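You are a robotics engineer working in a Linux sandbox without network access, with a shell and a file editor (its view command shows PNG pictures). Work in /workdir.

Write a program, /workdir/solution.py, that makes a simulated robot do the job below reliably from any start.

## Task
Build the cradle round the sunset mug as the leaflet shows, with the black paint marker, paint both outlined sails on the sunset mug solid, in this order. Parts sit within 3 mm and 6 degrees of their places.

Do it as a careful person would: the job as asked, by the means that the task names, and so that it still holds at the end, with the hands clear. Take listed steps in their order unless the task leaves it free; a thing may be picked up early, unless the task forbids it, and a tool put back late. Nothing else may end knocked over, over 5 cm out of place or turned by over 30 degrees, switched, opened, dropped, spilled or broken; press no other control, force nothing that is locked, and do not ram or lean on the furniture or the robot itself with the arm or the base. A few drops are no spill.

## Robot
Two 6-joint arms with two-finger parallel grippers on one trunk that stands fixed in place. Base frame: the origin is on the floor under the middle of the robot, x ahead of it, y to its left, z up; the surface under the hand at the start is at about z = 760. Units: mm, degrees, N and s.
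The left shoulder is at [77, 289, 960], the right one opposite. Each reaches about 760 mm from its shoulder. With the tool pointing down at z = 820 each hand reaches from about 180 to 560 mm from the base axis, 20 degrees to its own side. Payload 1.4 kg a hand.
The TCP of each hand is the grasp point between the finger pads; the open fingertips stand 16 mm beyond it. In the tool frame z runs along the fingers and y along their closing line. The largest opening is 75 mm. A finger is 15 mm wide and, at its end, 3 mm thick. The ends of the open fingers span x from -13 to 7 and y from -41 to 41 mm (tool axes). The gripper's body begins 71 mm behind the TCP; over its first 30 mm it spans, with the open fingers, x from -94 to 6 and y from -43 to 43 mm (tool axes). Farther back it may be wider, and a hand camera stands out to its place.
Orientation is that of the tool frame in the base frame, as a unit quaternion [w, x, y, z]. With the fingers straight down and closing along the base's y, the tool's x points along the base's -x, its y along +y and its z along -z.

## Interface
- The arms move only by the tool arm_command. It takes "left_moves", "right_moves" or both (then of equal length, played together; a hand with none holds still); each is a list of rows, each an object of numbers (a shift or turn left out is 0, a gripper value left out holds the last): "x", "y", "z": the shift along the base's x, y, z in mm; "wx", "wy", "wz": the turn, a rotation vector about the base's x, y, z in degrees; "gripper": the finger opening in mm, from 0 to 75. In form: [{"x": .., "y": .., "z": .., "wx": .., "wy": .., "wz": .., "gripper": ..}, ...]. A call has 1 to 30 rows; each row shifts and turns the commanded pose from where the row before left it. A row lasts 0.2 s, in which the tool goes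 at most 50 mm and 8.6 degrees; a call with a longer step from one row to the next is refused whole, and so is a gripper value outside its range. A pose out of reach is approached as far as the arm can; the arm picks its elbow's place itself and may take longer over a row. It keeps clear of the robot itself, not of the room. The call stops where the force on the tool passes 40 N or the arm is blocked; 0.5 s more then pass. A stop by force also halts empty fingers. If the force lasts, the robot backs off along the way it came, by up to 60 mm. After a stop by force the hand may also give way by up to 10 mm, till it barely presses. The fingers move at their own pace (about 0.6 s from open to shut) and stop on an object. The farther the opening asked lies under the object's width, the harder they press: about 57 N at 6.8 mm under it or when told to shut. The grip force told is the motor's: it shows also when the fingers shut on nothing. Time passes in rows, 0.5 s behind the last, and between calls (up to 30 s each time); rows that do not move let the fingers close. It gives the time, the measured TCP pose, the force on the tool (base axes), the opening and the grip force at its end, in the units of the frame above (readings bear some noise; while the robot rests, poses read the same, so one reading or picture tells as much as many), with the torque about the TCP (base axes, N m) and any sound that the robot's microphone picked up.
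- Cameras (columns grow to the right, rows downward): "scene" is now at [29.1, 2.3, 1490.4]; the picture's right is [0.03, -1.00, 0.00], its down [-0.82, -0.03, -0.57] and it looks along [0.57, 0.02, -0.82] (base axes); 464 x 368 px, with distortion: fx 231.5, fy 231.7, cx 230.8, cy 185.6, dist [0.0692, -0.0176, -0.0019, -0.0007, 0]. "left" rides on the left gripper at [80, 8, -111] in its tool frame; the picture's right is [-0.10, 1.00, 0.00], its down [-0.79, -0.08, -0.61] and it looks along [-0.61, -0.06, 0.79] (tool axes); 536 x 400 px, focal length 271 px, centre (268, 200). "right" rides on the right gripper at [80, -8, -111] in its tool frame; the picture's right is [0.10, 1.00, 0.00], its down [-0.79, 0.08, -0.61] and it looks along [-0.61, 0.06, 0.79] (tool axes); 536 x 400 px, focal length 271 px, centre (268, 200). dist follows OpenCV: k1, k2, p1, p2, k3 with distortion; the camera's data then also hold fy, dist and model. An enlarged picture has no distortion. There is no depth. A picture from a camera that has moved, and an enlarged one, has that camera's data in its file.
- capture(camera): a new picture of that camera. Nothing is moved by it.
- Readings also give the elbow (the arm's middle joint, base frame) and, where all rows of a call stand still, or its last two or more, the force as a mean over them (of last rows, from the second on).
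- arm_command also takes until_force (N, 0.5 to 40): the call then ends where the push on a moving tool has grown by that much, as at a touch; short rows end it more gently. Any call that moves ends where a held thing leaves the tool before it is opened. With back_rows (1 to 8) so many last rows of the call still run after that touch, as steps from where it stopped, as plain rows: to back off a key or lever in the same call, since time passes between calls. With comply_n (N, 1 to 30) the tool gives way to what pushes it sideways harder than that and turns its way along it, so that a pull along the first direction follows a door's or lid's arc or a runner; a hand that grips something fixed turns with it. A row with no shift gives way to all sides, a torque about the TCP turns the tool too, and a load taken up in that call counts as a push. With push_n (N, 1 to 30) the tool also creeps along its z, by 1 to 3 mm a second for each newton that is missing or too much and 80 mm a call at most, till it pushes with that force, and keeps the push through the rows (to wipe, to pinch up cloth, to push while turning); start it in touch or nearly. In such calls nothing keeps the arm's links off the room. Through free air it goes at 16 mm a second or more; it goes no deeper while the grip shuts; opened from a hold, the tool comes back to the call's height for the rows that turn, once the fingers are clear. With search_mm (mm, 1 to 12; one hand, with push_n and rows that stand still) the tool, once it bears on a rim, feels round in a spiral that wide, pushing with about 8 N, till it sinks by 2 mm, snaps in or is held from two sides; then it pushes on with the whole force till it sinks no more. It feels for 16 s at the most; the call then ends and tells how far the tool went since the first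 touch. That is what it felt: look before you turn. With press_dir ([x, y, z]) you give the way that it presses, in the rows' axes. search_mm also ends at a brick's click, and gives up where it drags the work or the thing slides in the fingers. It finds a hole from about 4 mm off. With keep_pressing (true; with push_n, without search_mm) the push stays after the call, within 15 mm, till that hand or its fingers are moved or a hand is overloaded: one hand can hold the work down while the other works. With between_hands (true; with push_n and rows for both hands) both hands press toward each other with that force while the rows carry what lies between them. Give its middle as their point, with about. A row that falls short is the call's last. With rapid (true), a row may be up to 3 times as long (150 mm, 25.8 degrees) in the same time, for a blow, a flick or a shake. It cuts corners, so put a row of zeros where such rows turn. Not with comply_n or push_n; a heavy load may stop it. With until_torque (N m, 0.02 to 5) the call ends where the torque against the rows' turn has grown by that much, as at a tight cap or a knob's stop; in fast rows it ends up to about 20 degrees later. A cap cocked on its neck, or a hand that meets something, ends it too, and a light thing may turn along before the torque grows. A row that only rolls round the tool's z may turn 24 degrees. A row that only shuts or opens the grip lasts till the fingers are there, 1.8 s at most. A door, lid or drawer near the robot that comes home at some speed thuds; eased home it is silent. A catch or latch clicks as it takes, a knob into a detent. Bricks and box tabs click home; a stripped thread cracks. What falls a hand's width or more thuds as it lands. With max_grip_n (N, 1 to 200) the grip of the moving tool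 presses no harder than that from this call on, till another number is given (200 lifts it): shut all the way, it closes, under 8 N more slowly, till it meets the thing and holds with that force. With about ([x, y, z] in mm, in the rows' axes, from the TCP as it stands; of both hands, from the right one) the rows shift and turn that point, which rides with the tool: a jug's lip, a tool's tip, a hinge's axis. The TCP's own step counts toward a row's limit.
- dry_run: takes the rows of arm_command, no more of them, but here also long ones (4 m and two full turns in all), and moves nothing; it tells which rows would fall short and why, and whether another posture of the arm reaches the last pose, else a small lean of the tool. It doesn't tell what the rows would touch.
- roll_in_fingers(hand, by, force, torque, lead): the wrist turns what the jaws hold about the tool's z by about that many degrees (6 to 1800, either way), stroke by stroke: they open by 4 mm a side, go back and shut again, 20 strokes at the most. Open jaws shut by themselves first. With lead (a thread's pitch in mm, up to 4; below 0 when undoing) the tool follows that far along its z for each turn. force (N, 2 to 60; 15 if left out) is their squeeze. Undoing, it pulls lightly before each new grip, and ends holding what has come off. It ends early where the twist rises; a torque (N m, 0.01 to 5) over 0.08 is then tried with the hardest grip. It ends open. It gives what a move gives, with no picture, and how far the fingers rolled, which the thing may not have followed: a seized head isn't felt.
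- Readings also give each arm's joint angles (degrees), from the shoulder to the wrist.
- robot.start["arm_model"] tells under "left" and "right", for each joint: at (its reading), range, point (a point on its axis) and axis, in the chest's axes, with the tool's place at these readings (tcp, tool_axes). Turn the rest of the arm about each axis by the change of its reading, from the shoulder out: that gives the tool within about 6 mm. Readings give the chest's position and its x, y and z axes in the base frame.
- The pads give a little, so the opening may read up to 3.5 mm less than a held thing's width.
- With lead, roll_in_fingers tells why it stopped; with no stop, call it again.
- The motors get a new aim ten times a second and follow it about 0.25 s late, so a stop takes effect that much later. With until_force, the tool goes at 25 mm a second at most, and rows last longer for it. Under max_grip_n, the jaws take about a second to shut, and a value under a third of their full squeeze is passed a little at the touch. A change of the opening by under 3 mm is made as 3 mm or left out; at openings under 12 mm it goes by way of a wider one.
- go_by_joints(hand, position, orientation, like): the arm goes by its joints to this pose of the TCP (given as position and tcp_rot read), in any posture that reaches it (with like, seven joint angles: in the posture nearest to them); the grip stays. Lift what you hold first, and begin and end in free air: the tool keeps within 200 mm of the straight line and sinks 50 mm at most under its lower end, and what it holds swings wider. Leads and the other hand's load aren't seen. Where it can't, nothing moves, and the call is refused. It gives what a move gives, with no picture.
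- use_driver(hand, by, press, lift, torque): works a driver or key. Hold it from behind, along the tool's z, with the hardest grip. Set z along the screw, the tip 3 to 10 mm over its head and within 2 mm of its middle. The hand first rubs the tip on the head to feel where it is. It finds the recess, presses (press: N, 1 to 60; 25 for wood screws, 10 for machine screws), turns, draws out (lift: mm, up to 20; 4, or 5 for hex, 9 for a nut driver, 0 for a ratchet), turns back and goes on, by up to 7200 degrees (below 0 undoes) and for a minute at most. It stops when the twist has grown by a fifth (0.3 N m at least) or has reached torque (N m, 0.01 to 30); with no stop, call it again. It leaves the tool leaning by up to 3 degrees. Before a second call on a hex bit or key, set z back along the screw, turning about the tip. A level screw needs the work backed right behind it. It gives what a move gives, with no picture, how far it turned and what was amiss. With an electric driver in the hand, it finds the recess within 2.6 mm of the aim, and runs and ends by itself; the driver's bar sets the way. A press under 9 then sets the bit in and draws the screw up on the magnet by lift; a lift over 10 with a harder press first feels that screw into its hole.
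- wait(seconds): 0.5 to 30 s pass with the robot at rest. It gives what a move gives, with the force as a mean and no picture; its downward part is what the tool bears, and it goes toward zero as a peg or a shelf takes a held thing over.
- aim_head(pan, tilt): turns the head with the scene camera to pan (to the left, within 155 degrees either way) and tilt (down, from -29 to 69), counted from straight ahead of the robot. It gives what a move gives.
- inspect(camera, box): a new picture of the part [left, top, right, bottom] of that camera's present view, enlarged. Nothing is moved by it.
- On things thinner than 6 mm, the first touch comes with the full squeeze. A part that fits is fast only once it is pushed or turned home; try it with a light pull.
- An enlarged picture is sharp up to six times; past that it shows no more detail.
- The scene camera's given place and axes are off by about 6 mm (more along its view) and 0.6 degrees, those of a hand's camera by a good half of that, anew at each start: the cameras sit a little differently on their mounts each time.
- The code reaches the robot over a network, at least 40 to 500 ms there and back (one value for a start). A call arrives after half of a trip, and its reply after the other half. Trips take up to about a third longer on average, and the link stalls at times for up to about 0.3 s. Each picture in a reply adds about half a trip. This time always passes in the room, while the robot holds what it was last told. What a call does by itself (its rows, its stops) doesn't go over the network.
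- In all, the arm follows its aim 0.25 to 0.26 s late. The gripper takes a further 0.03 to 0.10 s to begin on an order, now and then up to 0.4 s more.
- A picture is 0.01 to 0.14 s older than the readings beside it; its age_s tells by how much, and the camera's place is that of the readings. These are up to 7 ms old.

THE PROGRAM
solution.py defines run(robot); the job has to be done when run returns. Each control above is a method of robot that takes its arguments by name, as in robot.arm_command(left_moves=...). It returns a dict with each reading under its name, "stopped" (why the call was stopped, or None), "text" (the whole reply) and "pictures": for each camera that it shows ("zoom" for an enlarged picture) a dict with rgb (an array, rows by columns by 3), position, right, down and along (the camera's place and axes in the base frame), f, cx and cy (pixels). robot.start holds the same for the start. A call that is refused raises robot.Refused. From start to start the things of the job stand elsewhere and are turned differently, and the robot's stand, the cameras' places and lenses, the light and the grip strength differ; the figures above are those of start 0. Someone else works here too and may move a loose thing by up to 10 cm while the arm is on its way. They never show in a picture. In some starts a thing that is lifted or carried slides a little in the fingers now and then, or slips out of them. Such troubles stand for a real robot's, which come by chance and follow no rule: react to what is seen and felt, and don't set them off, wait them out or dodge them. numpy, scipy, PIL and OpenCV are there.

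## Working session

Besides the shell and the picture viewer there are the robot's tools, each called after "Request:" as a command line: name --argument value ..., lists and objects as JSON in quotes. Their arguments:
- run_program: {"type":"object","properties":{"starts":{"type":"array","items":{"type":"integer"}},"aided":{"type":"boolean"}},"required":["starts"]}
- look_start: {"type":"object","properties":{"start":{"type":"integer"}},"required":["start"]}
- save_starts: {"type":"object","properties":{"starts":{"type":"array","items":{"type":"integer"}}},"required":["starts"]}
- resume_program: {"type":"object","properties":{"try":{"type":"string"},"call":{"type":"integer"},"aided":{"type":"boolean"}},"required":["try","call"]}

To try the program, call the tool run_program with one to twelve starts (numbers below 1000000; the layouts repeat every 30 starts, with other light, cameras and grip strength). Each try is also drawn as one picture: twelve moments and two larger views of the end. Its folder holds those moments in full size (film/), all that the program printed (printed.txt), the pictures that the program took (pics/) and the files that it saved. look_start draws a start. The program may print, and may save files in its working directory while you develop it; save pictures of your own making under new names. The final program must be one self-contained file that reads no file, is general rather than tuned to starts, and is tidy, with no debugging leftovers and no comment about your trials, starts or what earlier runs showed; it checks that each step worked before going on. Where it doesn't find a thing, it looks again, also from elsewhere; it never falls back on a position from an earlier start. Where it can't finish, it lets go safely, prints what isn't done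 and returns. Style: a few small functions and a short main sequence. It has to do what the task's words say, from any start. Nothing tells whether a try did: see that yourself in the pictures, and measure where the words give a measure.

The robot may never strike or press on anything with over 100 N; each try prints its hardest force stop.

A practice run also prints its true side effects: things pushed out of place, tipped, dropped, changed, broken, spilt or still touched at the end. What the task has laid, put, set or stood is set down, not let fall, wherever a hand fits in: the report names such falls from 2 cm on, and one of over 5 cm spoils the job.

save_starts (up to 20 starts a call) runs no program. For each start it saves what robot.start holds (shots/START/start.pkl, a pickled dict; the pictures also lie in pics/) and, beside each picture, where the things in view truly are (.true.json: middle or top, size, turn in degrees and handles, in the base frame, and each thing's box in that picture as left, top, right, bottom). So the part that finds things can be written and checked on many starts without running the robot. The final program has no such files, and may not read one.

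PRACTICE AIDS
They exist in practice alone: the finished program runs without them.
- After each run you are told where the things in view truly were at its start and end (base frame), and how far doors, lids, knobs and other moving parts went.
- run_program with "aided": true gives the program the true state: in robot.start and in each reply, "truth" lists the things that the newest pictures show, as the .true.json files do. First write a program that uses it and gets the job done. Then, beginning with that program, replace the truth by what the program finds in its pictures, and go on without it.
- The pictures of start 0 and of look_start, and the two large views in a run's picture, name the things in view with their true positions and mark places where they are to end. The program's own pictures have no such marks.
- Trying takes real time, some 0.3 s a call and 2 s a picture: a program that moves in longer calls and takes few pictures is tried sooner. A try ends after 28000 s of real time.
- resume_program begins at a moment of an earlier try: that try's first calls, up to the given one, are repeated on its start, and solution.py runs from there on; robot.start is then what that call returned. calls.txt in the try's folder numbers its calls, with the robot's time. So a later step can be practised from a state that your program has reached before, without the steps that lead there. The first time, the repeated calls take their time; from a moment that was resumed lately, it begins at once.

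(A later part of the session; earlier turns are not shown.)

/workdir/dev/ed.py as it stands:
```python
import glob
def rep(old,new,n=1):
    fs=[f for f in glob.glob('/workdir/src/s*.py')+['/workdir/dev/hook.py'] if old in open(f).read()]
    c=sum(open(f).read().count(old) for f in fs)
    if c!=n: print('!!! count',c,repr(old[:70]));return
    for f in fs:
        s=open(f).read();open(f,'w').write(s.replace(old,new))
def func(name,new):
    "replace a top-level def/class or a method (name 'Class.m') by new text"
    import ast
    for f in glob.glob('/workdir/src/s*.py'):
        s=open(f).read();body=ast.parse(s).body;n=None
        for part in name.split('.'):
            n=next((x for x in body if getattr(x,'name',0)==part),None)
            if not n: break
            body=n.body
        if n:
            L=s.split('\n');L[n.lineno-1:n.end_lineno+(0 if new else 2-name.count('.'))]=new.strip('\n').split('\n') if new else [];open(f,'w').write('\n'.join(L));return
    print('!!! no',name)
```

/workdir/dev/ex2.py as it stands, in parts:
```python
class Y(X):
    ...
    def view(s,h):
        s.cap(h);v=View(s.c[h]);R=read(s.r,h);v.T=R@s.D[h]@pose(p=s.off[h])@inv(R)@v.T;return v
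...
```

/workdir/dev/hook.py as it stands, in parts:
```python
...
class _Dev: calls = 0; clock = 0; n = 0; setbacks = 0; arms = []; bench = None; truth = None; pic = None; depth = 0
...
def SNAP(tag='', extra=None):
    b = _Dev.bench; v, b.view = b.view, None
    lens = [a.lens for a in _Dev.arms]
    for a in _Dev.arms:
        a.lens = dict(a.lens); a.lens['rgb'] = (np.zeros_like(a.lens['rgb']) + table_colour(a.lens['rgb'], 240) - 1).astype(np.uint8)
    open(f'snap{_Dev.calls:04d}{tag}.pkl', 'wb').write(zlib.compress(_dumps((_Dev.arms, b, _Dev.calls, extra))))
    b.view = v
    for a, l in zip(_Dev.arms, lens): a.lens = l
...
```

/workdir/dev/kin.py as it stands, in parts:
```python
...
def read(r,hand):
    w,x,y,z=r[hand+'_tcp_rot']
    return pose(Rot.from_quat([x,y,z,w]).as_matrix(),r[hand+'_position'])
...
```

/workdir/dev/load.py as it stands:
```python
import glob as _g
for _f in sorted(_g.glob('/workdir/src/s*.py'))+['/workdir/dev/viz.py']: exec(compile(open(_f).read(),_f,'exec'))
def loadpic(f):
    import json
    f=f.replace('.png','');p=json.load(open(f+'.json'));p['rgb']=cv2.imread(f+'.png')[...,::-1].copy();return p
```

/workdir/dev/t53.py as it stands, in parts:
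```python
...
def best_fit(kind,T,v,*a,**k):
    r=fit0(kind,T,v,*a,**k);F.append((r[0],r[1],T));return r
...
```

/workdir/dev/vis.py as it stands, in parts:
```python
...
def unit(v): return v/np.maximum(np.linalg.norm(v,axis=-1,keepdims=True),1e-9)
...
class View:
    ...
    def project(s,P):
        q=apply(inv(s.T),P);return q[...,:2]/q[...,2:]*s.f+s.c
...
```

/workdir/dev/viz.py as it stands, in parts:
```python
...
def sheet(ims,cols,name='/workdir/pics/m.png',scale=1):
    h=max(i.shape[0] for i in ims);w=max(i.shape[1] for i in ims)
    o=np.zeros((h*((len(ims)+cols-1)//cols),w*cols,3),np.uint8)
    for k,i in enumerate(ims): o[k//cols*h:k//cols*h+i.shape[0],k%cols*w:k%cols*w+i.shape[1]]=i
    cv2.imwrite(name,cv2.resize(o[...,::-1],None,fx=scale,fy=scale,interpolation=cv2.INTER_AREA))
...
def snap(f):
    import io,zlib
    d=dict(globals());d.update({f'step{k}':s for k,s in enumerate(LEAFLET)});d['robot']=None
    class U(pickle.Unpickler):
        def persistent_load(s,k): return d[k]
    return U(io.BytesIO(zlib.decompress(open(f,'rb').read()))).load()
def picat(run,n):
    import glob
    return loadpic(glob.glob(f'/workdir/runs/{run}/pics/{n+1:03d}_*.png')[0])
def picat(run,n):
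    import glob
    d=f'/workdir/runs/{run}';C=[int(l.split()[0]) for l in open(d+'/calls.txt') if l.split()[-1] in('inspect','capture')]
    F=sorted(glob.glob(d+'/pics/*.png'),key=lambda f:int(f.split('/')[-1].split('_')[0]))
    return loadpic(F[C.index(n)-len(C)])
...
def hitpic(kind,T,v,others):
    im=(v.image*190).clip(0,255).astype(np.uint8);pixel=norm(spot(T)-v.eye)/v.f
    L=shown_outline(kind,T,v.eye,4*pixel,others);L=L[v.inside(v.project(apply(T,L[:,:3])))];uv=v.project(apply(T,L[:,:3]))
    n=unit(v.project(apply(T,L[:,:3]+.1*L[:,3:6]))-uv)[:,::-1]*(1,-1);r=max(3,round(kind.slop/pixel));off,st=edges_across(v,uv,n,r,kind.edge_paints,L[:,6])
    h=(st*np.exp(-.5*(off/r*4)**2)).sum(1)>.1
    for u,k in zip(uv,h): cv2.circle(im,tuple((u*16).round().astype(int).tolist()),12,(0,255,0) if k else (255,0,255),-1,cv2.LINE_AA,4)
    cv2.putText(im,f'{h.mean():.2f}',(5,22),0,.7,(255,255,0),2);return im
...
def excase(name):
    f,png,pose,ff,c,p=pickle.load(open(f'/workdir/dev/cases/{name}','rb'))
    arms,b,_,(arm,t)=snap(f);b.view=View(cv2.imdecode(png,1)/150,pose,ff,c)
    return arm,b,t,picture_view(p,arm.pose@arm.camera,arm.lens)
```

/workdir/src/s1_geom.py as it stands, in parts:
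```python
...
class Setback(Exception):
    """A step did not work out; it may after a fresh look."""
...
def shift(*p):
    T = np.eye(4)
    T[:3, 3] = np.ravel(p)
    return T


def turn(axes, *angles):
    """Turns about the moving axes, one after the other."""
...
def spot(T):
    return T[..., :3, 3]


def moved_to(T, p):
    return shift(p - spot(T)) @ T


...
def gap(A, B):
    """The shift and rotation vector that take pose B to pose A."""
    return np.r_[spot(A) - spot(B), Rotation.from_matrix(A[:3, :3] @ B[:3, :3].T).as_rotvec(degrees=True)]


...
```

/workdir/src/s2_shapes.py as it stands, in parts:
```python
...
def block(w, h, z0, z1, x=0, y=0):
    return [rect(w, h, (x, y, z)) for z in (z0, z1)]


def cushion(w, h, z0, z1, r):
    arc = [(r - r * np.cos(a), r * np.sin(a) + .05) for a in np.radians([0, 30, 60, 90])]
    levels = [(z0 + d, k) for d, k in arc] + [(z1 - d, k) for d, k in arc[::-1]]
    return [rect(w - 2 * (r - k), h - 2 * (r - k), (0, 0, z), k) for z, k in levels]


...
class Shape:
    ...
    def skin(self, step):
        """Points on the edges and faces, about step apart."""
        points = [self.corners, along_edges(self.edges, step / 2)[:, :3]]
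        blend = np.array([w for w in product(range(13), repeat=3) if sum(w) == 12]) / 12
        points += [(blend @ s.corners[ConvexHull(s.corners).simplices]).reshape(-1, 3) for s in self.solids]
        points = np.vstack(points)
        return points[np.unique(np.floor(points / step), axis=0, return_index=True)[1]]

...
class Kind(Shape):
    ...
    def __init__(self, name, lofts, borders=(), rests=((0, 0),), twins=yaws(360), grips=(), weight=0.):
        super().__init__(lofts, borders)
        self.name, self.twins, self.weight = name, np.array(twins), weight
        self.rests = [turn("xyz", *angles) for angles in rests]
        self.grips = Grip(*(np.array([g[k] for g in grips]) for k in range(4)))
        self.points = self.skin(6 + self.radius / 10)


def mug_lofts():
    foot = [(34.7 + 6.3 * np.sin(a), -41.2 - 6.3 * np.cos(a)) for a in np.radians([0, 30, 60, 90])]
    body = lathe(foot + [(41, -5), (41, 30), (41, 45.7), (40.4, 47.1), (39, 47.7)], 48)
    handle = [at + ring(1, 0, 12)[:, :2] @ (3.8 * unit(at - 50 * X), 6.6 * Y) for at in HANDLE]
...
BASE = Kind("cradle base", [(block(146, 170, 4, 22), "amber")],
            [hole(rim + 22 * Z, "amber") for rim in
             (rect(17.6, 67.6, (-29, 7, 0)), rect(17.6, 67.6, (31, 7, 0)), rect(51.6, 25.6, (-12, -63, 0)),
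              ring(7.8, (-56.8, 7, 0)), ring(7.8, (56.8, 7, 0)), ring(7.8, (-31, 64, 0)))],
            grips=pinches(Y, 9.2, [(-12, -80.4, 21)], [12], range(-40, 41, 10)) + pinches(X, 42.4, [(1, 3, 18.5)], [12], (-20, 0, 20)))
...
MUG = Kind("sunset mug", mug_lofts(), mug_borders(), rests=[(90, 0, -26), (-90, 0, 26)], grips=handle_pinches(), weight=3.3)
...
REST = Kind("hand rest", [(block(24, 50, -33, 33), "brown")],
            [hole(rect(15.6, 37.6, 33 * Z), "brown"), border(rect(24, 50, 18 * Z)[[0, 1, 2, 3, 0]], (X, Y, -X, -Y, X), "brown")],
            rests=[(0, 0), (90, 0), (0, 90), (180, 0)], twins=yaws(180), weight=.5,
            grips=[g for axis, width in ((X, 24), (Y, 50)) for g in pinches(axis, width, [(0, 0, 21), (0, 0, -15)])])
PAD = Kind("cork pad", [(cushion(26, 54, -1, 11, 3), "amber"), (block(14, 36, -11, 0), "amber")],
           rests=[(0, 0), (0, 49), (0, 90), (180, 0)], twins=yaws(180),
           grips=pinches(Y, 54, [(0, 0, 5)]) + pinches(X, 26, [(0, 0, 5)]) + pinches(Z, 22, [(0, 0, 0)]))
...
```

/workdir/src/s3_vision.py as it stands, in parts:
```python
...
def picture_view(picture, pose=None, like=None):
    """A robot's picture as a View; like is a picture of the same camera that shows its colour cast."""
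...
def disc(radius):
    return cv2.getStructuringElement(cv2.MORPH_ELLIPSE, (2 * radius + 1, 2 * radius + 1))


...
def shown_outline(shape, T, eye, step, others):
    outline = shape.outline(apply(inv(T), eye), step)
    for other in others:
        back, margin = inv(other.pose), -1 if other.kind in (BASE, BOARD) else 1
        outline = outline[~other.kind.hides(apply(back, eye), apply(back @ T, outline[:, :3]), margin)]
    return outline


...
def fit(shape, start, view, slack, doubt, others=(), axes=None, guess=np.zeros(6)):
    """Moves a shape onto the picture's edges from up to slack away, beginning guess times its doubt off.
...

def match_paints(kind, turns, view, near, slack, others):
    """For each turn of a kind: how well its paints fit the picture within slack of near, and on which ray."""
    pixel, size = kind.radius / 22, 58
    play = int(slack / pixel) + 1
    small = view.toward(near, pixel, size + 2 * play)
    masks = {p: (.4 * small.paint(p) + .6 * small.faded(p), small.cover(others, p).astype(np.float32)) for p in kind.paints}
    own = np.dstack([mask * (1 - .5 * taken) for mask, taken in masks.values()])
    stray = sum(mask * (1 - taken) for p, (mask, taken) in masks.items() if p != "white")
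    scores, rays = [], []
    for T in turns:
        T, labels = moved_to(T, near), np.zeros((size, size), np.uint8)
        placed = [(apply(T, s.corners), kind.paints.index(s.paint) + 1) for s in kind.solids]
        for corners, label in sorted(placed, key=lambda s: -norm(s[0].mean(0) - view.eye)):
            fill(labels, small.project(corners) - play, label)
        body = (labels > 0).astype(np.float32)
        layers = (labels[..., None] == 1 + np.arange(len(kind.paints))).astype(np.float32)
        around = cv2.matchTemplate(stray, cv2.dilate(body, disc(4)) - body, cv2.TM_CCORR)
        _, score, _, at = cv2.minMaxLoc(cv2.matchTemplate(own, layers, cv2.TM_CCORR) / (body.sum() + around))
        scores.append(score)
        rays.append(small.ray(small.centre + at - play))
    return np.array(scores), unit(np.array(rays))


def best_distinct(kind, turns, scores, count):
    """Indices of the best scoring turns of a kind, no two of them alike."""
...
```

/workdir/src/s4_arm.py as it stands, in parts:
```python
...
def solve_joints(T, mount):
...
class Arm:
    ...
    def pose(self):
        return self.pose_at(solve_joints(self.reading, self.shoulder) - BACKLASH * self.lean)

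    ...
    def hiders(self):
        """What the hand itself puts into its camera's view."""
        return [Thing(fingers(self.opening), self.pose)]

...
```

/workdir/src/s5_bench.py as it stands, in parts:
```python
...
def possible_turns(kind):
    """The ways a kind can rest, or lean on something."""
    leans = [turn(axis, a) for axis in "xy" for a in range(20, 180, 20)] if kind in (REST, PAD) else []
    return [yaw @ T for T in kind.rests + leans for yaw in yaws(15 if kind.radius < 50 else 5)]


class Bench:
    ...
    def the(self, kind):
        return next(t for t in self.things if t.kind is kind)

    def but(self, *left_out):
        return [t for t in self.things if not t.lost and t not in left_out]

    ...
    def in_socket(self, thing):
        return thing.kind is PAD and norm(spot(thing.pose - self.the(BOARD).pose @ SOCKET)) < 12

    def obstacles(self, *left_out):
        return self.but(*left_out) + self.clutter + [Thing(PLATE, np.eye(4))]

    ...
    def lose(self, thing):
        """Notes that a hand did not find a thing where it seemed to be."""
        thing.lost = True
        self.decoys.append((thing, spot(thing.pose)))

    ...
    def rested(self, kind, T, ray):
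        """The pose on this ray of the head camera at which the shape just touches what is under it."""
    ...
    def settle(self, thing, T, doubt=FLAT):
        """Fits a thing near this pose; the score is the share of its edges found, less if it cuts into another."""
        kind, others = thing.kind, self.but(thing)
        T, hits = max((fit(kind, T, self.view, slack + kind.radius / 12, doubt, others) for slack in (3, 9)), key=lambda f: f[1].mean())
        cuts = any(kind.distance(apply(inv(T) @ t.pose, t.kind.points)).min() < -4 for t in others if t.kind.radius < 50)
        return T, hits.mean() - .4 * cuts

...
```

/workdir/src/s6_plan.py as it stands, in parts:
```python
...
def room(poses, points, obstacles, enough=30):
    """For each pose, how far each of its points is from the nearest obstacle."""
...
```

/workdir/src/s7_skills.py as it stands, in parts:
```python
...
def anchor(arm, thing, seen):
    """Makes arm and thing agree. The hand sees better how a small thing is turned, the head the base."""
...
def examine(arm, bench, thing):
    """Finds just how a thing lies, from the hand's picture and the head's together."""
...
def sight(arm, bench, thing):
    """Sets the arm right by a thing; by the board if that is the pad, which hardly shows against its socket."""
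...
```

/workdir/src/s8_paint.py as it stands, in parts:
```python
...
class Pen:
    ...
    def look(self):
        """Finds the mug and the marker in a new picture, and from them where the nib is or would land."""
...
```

View /workdir/pics/m.png

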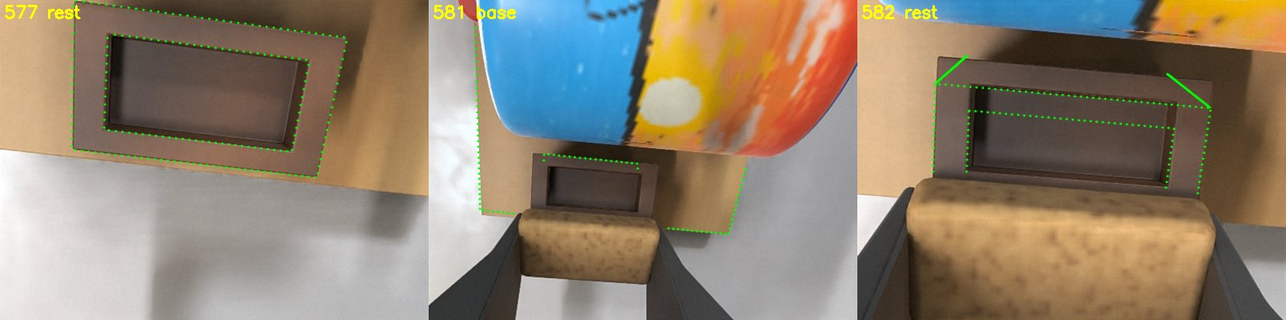

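```bash
cd /workdir/dev; cat > t55.py <<'E'
exec(open('load.py').read())
run='043_start59'
arms,b,c,_=snap(f'../runs/{run}/snap0564e.pkl');arm=arms[1]
print('rest',spot(b.the(REST).pose),'base',spot(b.the(BASE).pose),arm.calibrated_offset,arm.zero)
ims=[]
for n in (576,577,578,581,582,583):
    p=picat(run,n);cam=picture_view(p).pose;T=cam@inv(arm.camera)
    print(n,spot(T),T[:3,2],solve_joints(T,arm.shoulder));ims.append(p['rgb'])
sheet(ims,3,scale=.8)
E
python t55.py; sed -n 574,586p ../runs/043_start59/calls.txt
```

```text
rest [ 464.06 -308.    803.92] base [ 401.19 -294.17  760.  ] [13.78 -9.66 -0.38] [-0.23  0.04 -0.41  1.07  0.72  3.94]
576 [ 516.8  -310.52  853.14] [-0.06  0.02 -1.  ] [-1.49 67.62 29.3  86.37  1.34 -3.36]
577 [ 516.77 -310.53  853.12] [-0.06  0.02 -1.  ] [-1.49 67.65 29.26 86.4   1.34 -3.35]
578 [ 516.77 -310.53  853.12] [-0.06  0.02 -1.  ] [-1.49 67.65 29.26 86.4   1.34 -3.35]
581 [ 461.07 -305.41  850.37] [-0.24  0.01 -0.97] [-0.63 60.23 47.54 85.94  0.16 -1.93]
582 [ 461.07 -305.41  850.37] [-0.24  0.01 -0.97] [-0.63 60.23 47.54 85.94  0.16 -1.93]
583 [ 461.07 -305.41  850.37] [-0.24  0.01 -0.97] [-0.63 60.23 47.54 85.94  0.16 -1.93]
574 1231.6 s arm_command
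575 1232.8 s arm_command
576 1232.9 s inspect
577 1233.3 s inspect
578 1233.5 s inspect
579 1240.4 s arm_command
580 1241.5 s arm_command
581 1241.6 s inspect
582 1242.3 s inspect
583 1244.7 s inspect
584 1251.1 s arm_command
585 1251.2 s inspect
586 1252.4 s arm_command
```

```bash
cd /workdir/dev; cp -r ../src ../src_043; cat > t56.py <<'E'
exec(open('load.py').read())
import sys,glob,os
view_from_above=lambda *a,**k:None
names=[os.path.basename(f) for f in sorted(glob.glob('cases/*.pkl'))+sorted(glob.glob('cases/*.pklx'))]
if len(sys.argv)>2: names=[n for n in names if any(a in n for a in sys.argv[2:])]
R={};old=pickle.load(open('cache/ex_old.pkl','rb')) if os.path.exists('cache/ex_old.pkl') else {}
max0=max;last=[]
def max(*a,**k):
    if len(a)==1 and isinstance(a[0],list) and a[0] and isinstance(a[0][0],tuple) and len(a[0][0])>=3: last[:]=[a[0],k['key']]
    return max0(*a,**k)
ang=lambda kind,A,B:min(norm(gap(A@t,B)[3:]) for t in kind.twins)
for name in names:
    arm,b,t,near=excase(name);arm.look=lambda *a:near;t0=time.time()
    try: examine(arm,b,t)
    except Setback as e: print(name,e);continue
    F=sorted(last[0],key=last[1])[::-1];second=next((last[1](f) for f in F if ang(t.kind,f[-1],F[0][-1])>12),0)
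    R[name]=t.pose;ups=np.array([(r@w)[2,:3] for r in t.kind.rests for w in t.kind.twins])
    print(name[:-4].replace('_start','/'),t.kind.name[5:],'up',t.pose[2,:3].round(2),'z%.0f'%t.pose[2,3],'offrest %.1f'%np.degrees(np.arccos(min(1,(ups@t.pose[2,:3]).max()))),'score %.2f margin %.2f'%(last[1](F[0]),last[1](F[0])-second),'old %.0f'%ang(t.kind,t.pose,old[name]) if name in old else '','%.1fs'%(time.time()-t0))
pickle.dump(R,open(f'cache/ex_{sys.argv[1]}.pkl','wb'))
E
python t56.py old > cache/ex_old.txt; awk '{print $1,$2,$(NF-5),$(NF-3),$(NF-1)}' cache/ex_old.txt | paste - - - 
```

```text
035/19_360 rest 1.3 3.03 0.12	035/19_386 rest 1.1 3.05 0.07	035/19_421 pad 14.8 3.06 0.10
035/19_445 pad 3.2 3.17 0.29	035/1_441 rest 2.2 3.16 0.11	035/1_467 rest 1.3 2.98 0.10
035/1_501 pad 11.9 2.90 0.06	035/1_683 pad 4.8 3.14 0.13	035/3_496 rest 31.3 3.06 0.06
035/3_522 rest 0.5 2.96 0.05	035/3_559 pad 3.1 3.14 0.36	035/3_585 pad 9.4 3.10 0.19
040/31_488 rest 1.0 3.14 0.10	040/31_514 rest 1.3 3.05 0.08	040/31_546 pad 14.5 2.78 0.30
040/31_572 pad 16.2 2.97 0.63	040/31_602 pad 5.9 3.12 0.18	040/39_401 rest 1.5 3.11 0.13
040/39_422 rest 1.2 3.14 0.14	040/39_446 rest 1.1 3.05 0.12	040/39_509 pad 4.9 3.11 0.17
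040/43_383 rest 0.7 3.06 0.08	040/43_408 rest 1.1 2.96 0.10	040/43_441 pad 3.6 3.05 0.15
040/43_469 pad 4.2 3.14 0.30	040/46_567 rest 0.8 2.99 0.03	040/46_595 rest 0.9 3.04 0.11
040/46_631 pad 4.4 2.89 0.50	040/46_661 pad 1.9 2.90 0.19	040/46_689 pad 5.0 3.17 0.29
043/34_555 rest 1.8 3.09 0.12	043/34_583 rest 3.3 3.10 0.22	043/34_610 rest 0.6 3.08 0.11
043/34_639 rest 0.6 2.80 0.00	043/34_671 rest 0.7 3.04 0.03	043/34_701 rest 0.9 2.86 0.08
043/34_741 pad 17.3 2.99 0.26	043/34_774 pad 12.9 3.07 0.77	043/34_806 pad 3.0 3.06 0.11
043/53_393 rest 1.9 3.14 0.43	043/53_422 rest 2.2 2.98 0.06	043/53_456 rest 0.7 3.01 0.02
043/53_484 rest 0.2 3.03 0.09	043/53_514 rest 0.7 3.02 0.01	043/53_541 rest 0.2 3.01 0.10
043/53_573 rest 0.7 2.99 0.05	043/53_593 rest 0.7 3.01 0.07	043/53_630 pad 11.4 3.19 0.24
043/53_657 pad 3.7 3.14 0.19	043/59_471 rest 0.5 2.98 0.10	043/59_498 rest 1.7 2.95 0.10
043/59_534 pad 1.2 2.94 0.14	043/59_564 pad 5.6 3.15 0.10	043/59_601 pad 11.9 3.06 0.02
043_start34_879.pklx the pad not it	043_start34_889.pklx the pad not it	043_start34_899.pklx the pad not it
```

```bash
cd /workdir/dev; cat > /tmp/e.py <<'E'
from ed import *
rep('''        self.points = self.skin(6 + self.radius / 10)
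''','''        self.points = self.skin(6 + self.radius / 10)

    def steady(self, poses):
        """Whether it can stay in these poses without leaning on anything."""
        return (poses[..., 2, :3] @ np.vstack([rest[2, :3] @ self.twins[:, :3, :3] for rest in self.rests]).T).max(-1) > .99
''')
rep('def match_paints(kind, turns, view, near, slack, others):','def match_paints(kind, turns, view, near, slack, others, detail=1):')
rep('pixel, size = kind.radius / 22, 58','pixel, size = kind.radius / 22 / detail, 58 * detail')
rep('cv2.dilate(body, disc(4)) - body','cv2.dilate(body, disc(4 * detail)) - body')
func('examine','''def readings(arm, bench, thing):
    """Ways in which a thing may lie: a score, the length of the edges found, and its pose for the head and the hand."""
    kind, others = thing.kind, bench.but(thing)
    turns = np.array([turn("z", a) @ thing.pose for a in range(-9, 10, 3)] + possible_turns(kind) * (kind not in (BASE, MUG)))
    near = arm.look(thing.corners, 40 if kind is BASE else 30)
    #D _Dev.view = near; SNAP('e', (arm, thing))
    far_scores, far_rays = match_paints(kind, turns, bench.view, spot(thing.pose), 15, others)
    near_scores, near_rays = match_paints(kind, turns, near, spot(thing.pose), 16 + kind.radius / 4, others)
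    for steady, tilt in ((True, 2), (False, 5)):
        for k in best_distinct(kind, turns, (far_scores + near_scores) * (near_scores > .3) * (kind.steady(turns) == steady), 5):
            T = bench.rested(kind, turns[k], far_rays[k])
            seen = moved_to(T, near.eye + near_rays[k] * norm(spot(T) - near.eye))
            share, seen = best_fit(kind, seen, near, (3, 3, 4, tilt, tilt, 5), others + arm.hiders(), tries=15)
            T, far_score = bench.settle(thing, moved_to(seen, spot(T)), (9, 9, .01, .5, .5, 1))
            paints = [match_paints(kind, [P], view, spot(P), 0, others, 3)[0][0] for P, view in ((seen, near), (T, bench.view))]
            stays = kind.steady(T) or room(T[None], kind.points, bench.obstacles(thing)).min() < 6
            if share > .48:
                found = share * len(shown_outline(kind, seen, near.eye, 1, others))
                yield 2 * paints[0] + paints[1] + share + .5 * far_score + .3 * stays, found, T, seen


def examine(arm, bench, thing):
    """Finds just how a thing lies, from the hand's picture and the head's together."""
    arm.offset = arm.calibrated_offset
    view_from_above(arm, bench, thing)
    if bench.in_socket(thing):
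        return sight(arm, bench, thing)
    ways = list(readings(arm, bench, thing))
    if not ways:
        bench.lose(thing)
        raise Setback(f"the {thing.kind.name} is not where it was")
    _, _, T, seen = max(ways, key=lambda way: way[0] + .5 * np.log(way[1]))
    if thing.kind is not BASE:
        ray = unit(spot(T) - bench.view.eye)
        T = bench.rested(thing.kind, T, ray)
        rise = seen[2, 3] - T[2, 3]
        thing.pose = shift(ray * rise / ray[2] * (rise > 8)) @ T
    anchor(arm, thing, seen)
''')
E
PYTHONPATH=. python /tmp/e.py; python t56.py new > cache/ex_new.txt; sed 's/up \[.*\]//; s/offrest //; s/score //; s/margin //' cache/ex_new.txt | paste - - 
```

```text
035/19_360 rest  z803 1.3 7.37 0.31 old 0 6.2s	035/19_386 rest  z793 1.1 7.54 0.21 old 0 6.2s
035/19_421 pad  z775 14.6 6.83 0.22 old 0 5.2s	035/19_445 pad  z772 3.0 7.17 0.47 old 0 5.0s
035/1_441 rest  z793 2.2 7.60 0.25 old 0 5.0s	035/1_467 rest  z793 1.3 7.42 0.23 old 0 6.7s
035/1_501 pad  z773 11.9 6.49 0.27 old 0 5.7s	035/1_683 pad  z773 2.0 7.10 0.15 old 6 4.4s
035/3_496 rest  z797 31.3 7.44 0.20 old 0 6.7s	035/3_522 rest  z793 0.5 7.45 0.17 old 0 6.1s
035/3_559 pad  z772 2.9 7.12 0.63 old 0 4.8s	035/3_585 pad  z772 2.7 7.07 0.28 old 9 5.2s
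040/31_488 rest  z793 0.9 7.59 0.28 old 0 5.6s	040/31_514 rest  z793 1.3 7.54 0.22 old 0 6.4s
040/31_546 pad  z774 1.5 6.71 0.45 old 14 5.5s	040/31_572 pad  z773 0.6 6.84 0.56 old 17 6.4s
040/31_602 pad  z773 5.4 7.16 0.57 old 1 4.9s	040/39_401 rest  z793 1.5 7.50 0.26 old 0 6.4s
040/39_422 rest  z793 1.2 7.52 0.25 old 0 6.4s	040/39_446 rest  z793 1.1 7.52 0.27 old 0 6.1s
040/39_509 pad  z772 4.6 7.14 0.31 old 0 4.6s	040/43_383 rest  z803 0.7 7.45 0.27 old 0 6.1s
040/43_408 rest  z793 1.1 7.47 0.23 old 0 6.5s	040/43_441 pad  z781 3.3 7.05 0.16 old 0 4.8s
040/43_469 pad  z772 3.6 7.16 0.37 old 1 4.7s	040/46_567 rest  z803 0.8 7.33 0.16 old 0 6.8s
040/46_595 rest  z793 0.9 7.55 0.26 old 0 6.1s	040/46_631 pad  z773 2.5 6.86 1.05 old 3 6.2s
040/46_661 pad  z773 2.0 6.93 0.59 old 0 6.3s	040/46_689 pad  z772 4.6 7.21 0.41 old 1 4.7s
043/34_555 rest  z793 1.8 7.55 0.28 old 0 5.5s	043/34_583 rest  z774 3.2 7.44 0.30 old 0 5.5s
043/34_610 rest  z772 0.5 7.55 0.21 old 0 5.5s	043/34_639 rest  z793 0.7 7.21 0.09 old 180 6.6s
043/34_671 rest  z772 0.5 7.57 0.20 old 0 5.6s	043/34_701 rest  z793 0.9 7.31 0.24 old 0 7.1s
043/34_741 pad  z773 1.2 7.05 0.59 old 23 4.8s	043/34_774 pad  z773 12.9 6.69 0.86 old 0 5.2s
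043/34_806 pad  z773 1.7 7.07 0.10 old 47 4.6s	043/53_393 rest  z773 1.9 7.62 0.51 old 0 6.9s
043/53_422 rest  z773 2.4 7.44 0.19 old 0 6.0s	043/53_456 rest  z793 0.6 7.50 0.11 old 180 5.2s
043/53_484 rest  z772 0.1 7.54 0.23 old 0 5.8s	043/53_514 rest  z793 0.7 7.51 0.12 old 180 5.3s
043/53_541 rest  z772 0.2 7.55 0.27 old 0 5.7s	043/53_573 rest  z793 0.7 7.47 0.17 old 0 5.9s
043/53_593 rest  z793 0.7 7.46 0.21 old 0 5.8s	043/53_630 pad  z774 14.4 7.01 0.06 old 3 5.3s
043/53_657 pad  z772 4.6 7.16 0.39 old 3 4.4s	043/59_471 rest  z803 0.5 7.34 0.26 old 0 5.5s
043/59_498 rest  z793 1.7 7.42 0.25 old 0 5.3s	043/59_534 pad  z773 0.9 6.96 0.62 old 0 4.8s
043/59_564 pad  z773 0.5 7.13 0.17 old 6 4.9s	043/59_601 pad  z772 3.5 7.02 0.12 old 11 4.9s
043_start34_879.pklx the cork pad is not where it was	043_start34_889.pklx the cork pad is not where it was
043/34_899. pad  z794 1.7 4.90 4.90  5.2s	
```

```bash
cd /workdir/dev; cat > t53.py <<'E'
exec(open('load.py').read())
import sys,glob
ims=[]
for name in sys.argv[1:]:
    arm,b,t,near=excase(glob.glob('cases/*'+name+'.pkl')[0][6:] if glob.glob('cases/*'+name+'.pkl') else glob.glob('cases/*'+name+'.pklx')[0][6:]);arm.look=lambda *a:near;o=b.but(t)+arm.hiders()
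    F=sorted(readings(arm,b,t),key=lambda w:-w[0]-.5*np.log(w[1]))[:3]
    print(name,[(round(float(f[0]),2),int(f[1]),f[3][2,:3].round(2).tolist()) for f in F])
    uv=near.project(spot(F[0][3])).astype(int);x0,y0=np.clip(uv-130,0,(276,140))
    ims+=[im[y0:y0+260,x0:x0+260] for im in [hitpic(t.kind,f[3],near,o) for f in (F*3)[:3]]]
sheet(ims,6)
E
python t53.py 19_421 t1_501 34_774 53_630 53_456 53_514 34_806 59_601
```

```text
19_421 [(4.3, 156, [0.06, 0.25, 0.97]), (4.27, 148, [-0.17, -0.2, 0.97]), (4.28, 144, [-0.01, -0.16, 0.99])]
t1_501 [(3.85, 195, [-0.98, -0.04, 0.2]), (3.83, 182, [-0.98, -0.03, 0.19]), (3.6, 188, [-0.91, -0.18, 0.38])]
34_774 [(4.02, 208, [-0.97, 0.04, 0.22]), (4.0, 200, [-0.98, 0.02, 0.21]), (3.38, 136, [-0.86, 0.07, 0.5])]
53_630 [(4.48, 157, [-0.24, 0.08, 0.97]), (4.34, 184, [-0.26, 0.05, 0.96]), (4.38, 153, [-0.01, -0.02, 1.0])]
53_456 [(4.36, 527, [0.01, 0.01, 1.0]), (4.38, 405, [0.01, -0.01, -1.0]), (4.28, 490, [0.01, 0.01, 1.0])]
53_514 [(4.37, 528, [0.01, 0.0, 1.0]), (4.3, 491, [0.01, 0.01, 1.0]), (4.38, 407, [0.01, -0.0, -1.0])]
34_806 [(4.53, 160, [-0.74, -0.02, 0.67]), (4.37, 179, [0.02, 0.05, 1.0]), (4.01, 174, [-0.87, -0.02, 0.5])]
59_601 [(4.48, 160, [-0.04, 0.04, 1.0]), (4.41, 148, [-0.71, 0.06, 0.7]), (4.27, 170, [-0.79, 0.09, 0.61])]
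```

View /workdir/pics/m.png

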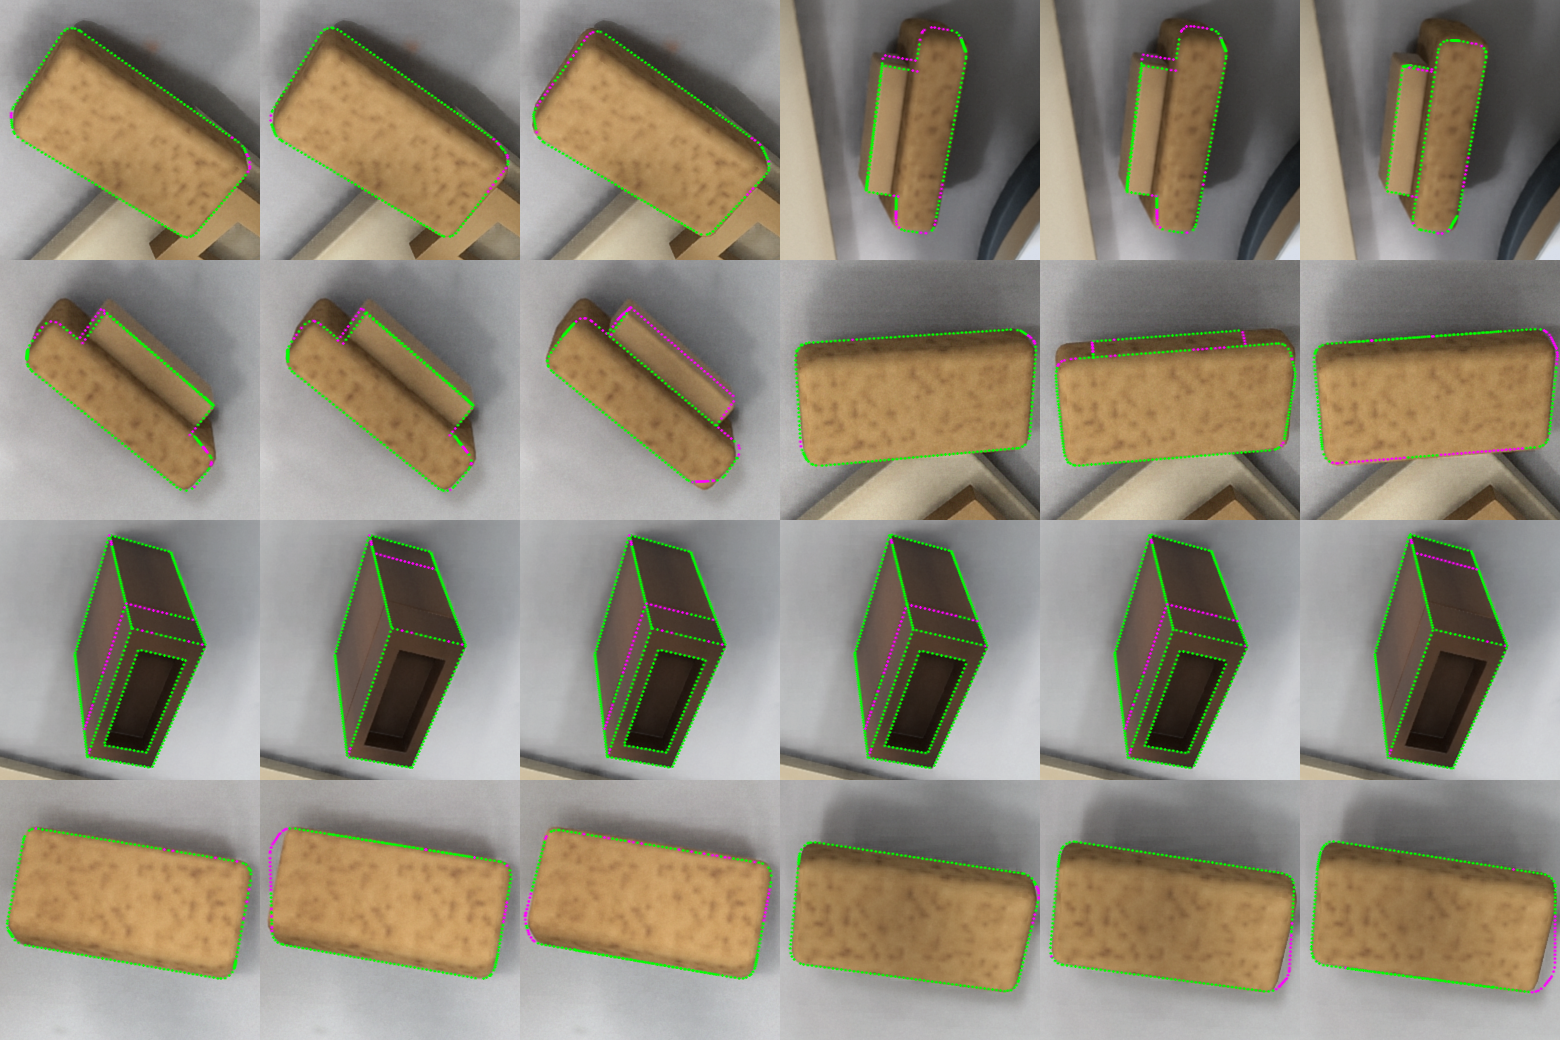

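```bash
cd /workdir/dev; cat > /tmp/e.py <<'E'
from ed import *
rep('[(cushion(26, 54, -1, 11, 3), "amber"), (block(14, 36, -11, 0), "amber")]','[(cushion(26, 54, -1, 11, 3), "amber dusky"), (block(14, 36, -11, 0), "amber dusky")]')
E
PYTHONPATH=. python /tmp/e.py; P=$(grep ' pad ' cache/ex_new.txt | grep up | awk '{print $1}' | sed 's#/#_start#'); echo $P > cache/pads; python t56.py new $P | sed 's/up \[.*\]//; s/offrest //; s/score //; s/margin //' | paste - - ; python t53.py t1_501 34_774 31_546 31_572 46_631 46_661 43_441 t1_683
```

```text
035/19_421 pad  z776 14.7 6.91 0.25 old 0 4.1s	035/19_445 pad  z772 3.0 7.16 0.45 old 0 3.9s
035/1_501 pad  z773 0.8 6.76 0.29 old 13 4.4s	035/1_683 pad  z773 1.9 7.10 0.17 old 6 3.6s
035/3_559 pad  z772 2.9 7.11 0.62 old 0 3.8s	035/3_585 pad  z772 2.6 7.06 0.29 old 9 3.7s
040/31_546 pad  z774 1.4 6.82 0.73 old 14 4.6s	040/31_572 pad  z773 0.5 6.84 0.62 old 17 5.0s
040/31_602 pad  z773 5.4 7.16 0.58 old 1 4.1s	040/39_509 pad  z772 4.6 7.12 0.28 old 0 4.2s
040/43_441 pad  z781 3.2 7.05 0.16 old 1 4.4s	040/43_469 pad  z772 3.6 7.17 0.39 old 1 3.8s
040/46_631 pad  z773 2.5 6.85 1.01 old 3 6.0s	040/46_661 pad  z773 2.0 6.94 0.60 old 0 5.3s
040/46_689 pad  z772 4.6 7.22 0.42 old 1 4.8s	043/34_741 pad  z773 1.1 7.05 0.59 old 23 4.8s
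043/34_774 pad  z773 12.9 6.71 0.87 old 0 5.2s	043/34_806 pad  z773 1.6 7.09 0.13 old 47 4.5s
043/53_630 pad  z774 14.5 7.01 0.07 old 3 4.9s	043/53_657 pad  z772 4.6 7.17 0.38 old 3 4.6s
043/59_534 pad  z773 0.9 6.96 0.57 old 0 5.3s	043/59_564 pad  z773 0.4 7.14 0.31 old 6 5.1s
043/59_601 pad  z772 3.6 7.02 0.13 old 11 4.8s	043/34_899. pad  z794 2.2 5.00 5.00  5.3s
t1_501 [(4.13, 191, [-1.0, -0.01, -0.01]), (3.82, 199, [-0.98, -0.01, 0.2]), (3.76, 122, [-0.71, -0.02, 0.71])]
34_774 [(4.03, 210, [-0.97, 0.04, 0.22]), (4.01, 202, [-0.98, 0.03, 0.21]), (3.38, 136, [-0.86, 0.07, 0.51])]
31_546 [(4.17, 200, [-1.0, 0.02, 0.0]), (4.14, 190, [-1.0, 0.03, 0.01]), (3.53, 165, [0.1, -0.02, -0.99])]
31_572 [(4.19, 203, [-1.0, -0.0, -0.01]), (4.13, 187, [-1.0, -0.01, -0.01]), (3.69, 159, [-0.74, 0.01, 0.67])]
46_631 [(4.23, 186, [-0.73, 0.0, 0.69]), (4.23, 181, [-0.73, 0.01, 0.69]), (3.44, 118, [-0.01, 0.0, 1.0])]
46_661 [(4.32, 188, [-0.73, -0.01, 0.68]), (4.27, 179, [-0.73, -0.01, 0.68]), (3.82, 155, [-1.0, 0.01, -0.02])]
43_441 [(4.43, 192, [0.05, 0.03, 1.0]), (4.39, 153, [-0.21, -0.01, 0.98]), (4.3, 178, [-0.88, -0.04, 0.47])]
t1_683 [(4.56, 161, [-0.74, -0.02, 0.67]), (4.51, 162, [-0.79, -0.03, 0.61]), (4.34, 178, [0.05, 0.07, 1.0])]
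```

View /workdir/pics/m.png

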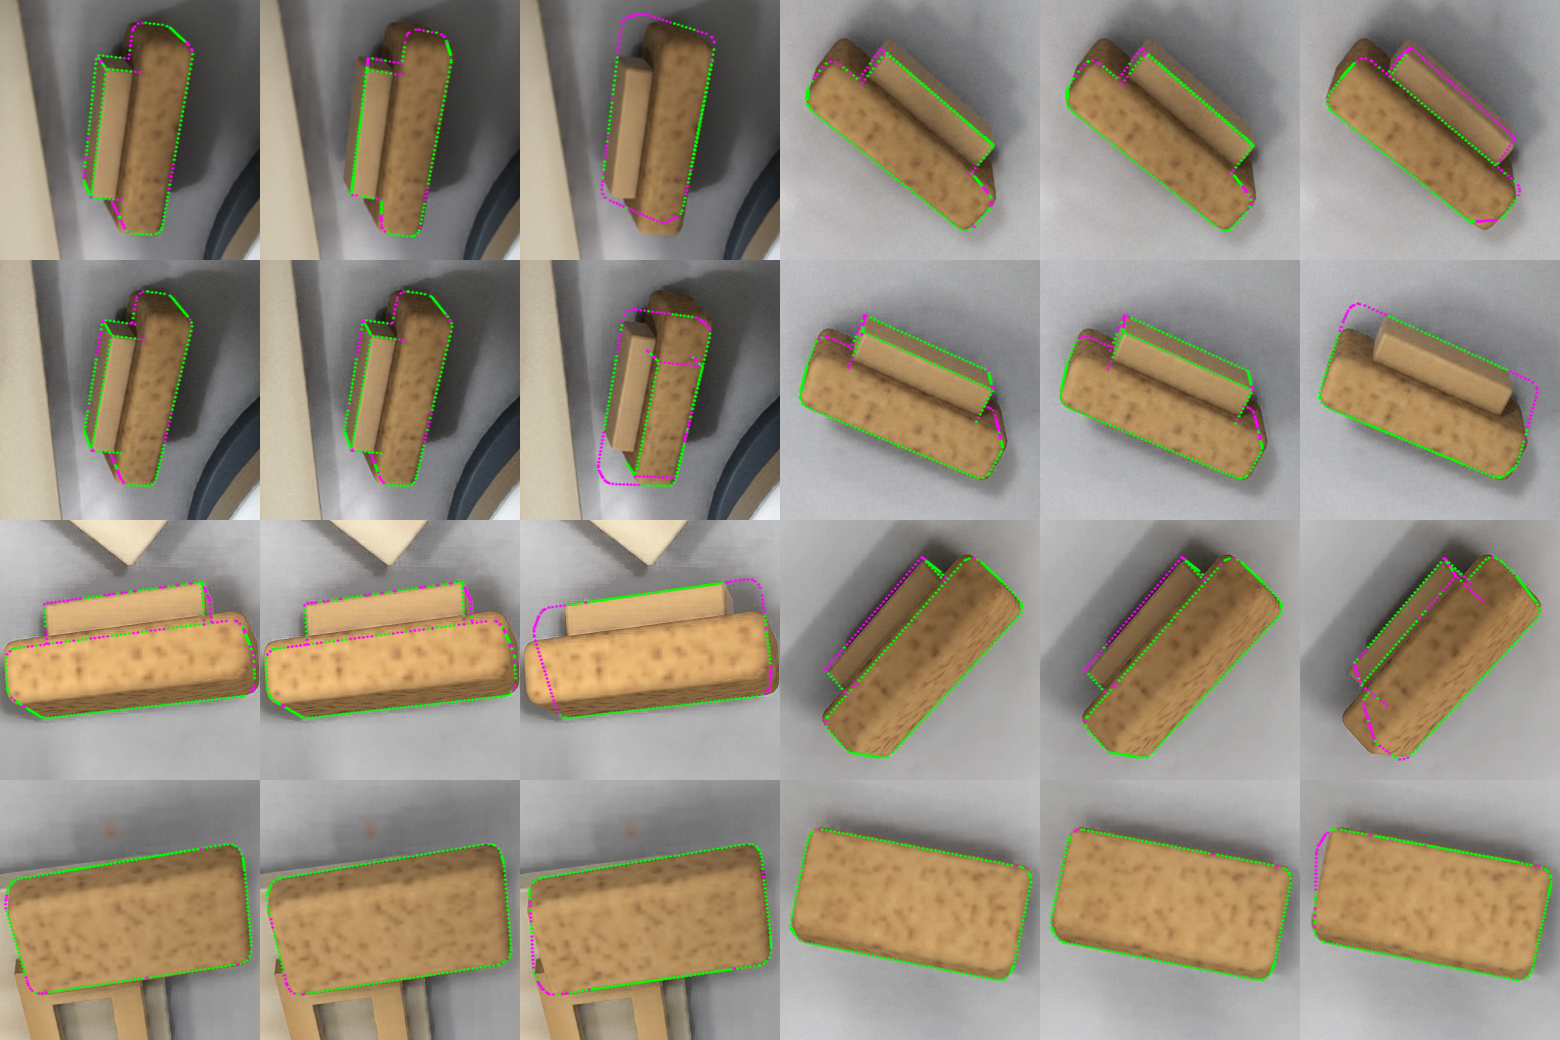

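```bash
cd /workdir/dev; cat > t57.py <<'E'
exec(open('load.py').read())
import sys,glob
ims=[]
for name in ('043_start34_774','040_start31_572','043_start34_741'):
    arm,b,t,near=excase(name+'.pkl');arm.look=lambda *a:near;o=b.but(t)+arm.hiders()
    F=sorted(readings(arm,b,t),key=lambda w:-w[0]-.5*np.log(w[1]))
    print(name,[(round(float(f[0]),2),int(f[1]),f[3][2,:3].round(2).tolist()) for f in F])
    T=F[0][3];a=np.degrees(np.arctan2(-T[2,0],T[2,2]))
    uv=near.project(spot(T)).astype(int);x0,y0=np.clip(uv-130,0,(276,140))
    for tilt in (90,97,105):
        P,h=fit(PAD,T@turn('y',tilt-a),near,2.5,(3,3,4,.5,.5,2),o);print(tilt,h.mean(),gap(P,T)[:3],match_paints(PAD,[P],near,spot(P),0,o[:-1],3)[0])
        ims.append(hitpic(PAD,P,near,o)[y0:y0+260,x0:x0+260])
    ims.append((near.image*230).clip(0,255).astype(np.uint8)[y0:y0+260,x0:x0+260])
sheet(ims,4,scale=1.4)
E
python t57.py
```

```text
043_start34_774 [(4.03, 210, [-0.97, 0.04, 0.22]), (4.01, 202, [-0.98, 0.03, 0.21]), (3.38, 136, [-0.86, 0.07, 0.51]), (3.07, 134, [-0.03, 0.95, 0.32]), (3.03, 140, [-0.02, 0.61, -0.79]), (3.03, 129, [-1.0, 0.0, -0.08])]
90 0.6317991631799164 [-1.7   1.53  0.89] [0.89]
97 0.3375 [ 2.06 -1.07 -0.45] [0.78]
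105 0.4411764705882353 [ 2.74 -1.77 -3.02] [0.77]
040_start31_572 [(4.19, 203, [-1.0, -0.0, -0.01]), (4.13, 187, [-1.0, -0.01, -0.01]), (3.69, 159, [-0.74, 0.01, 0.67]), (3.59, 184, [0.09, 0.01, -1.0]), (3.65, 143, [-0.81, 0.06, 0.58]), (3.22, 149, [-0.06, 0.37, -0.93]), (3.04, 135, [-0.05, 0.93, 0.37]), (2.77, 139, [-0.99, -0.01, -0.15])]
90 0.8042553191489362 [ 0.07 -0.04 -0.23] [0.92]
97 0.679324894514768 [-1.97  0.88  3.41] [0.87]
105 0.4872881355932203 [-1.61  0.8   1.1 ] [0.86]
043_start34_741 [(4.36, 216, [-1.0, 0.01, 0.01]), (4.34, 208, [-1.0, 0.02, 0.01]), (4.06, 121, [-0.03, 0.03, 1.0]), (4.03, 125, [-0.75, 0.0, 0.66]), (3.63, 202, [-0.88, 0.04, 0.47]), (3.77, 141, [-0.07, -0.01, -1.0]), (3.57, 194, [-0.88, 0.05, 0.47]), (3.5, 155, [-0.47, 0.01, -0.89]), (3.49, 115, [0.08, 0.25, 0.97]), (3.39, 128, [0.03, 0.31, -0.95])]
90 0.8461538461538461 [ 0.32  0.08 -0.91] [0.95]
97 0.6153846153846154 [-0.92 -0.17  0.1 ] [0.92]
105 0.4663677130044843 [ 1.65  0.82 -4.58] [0.92]
```

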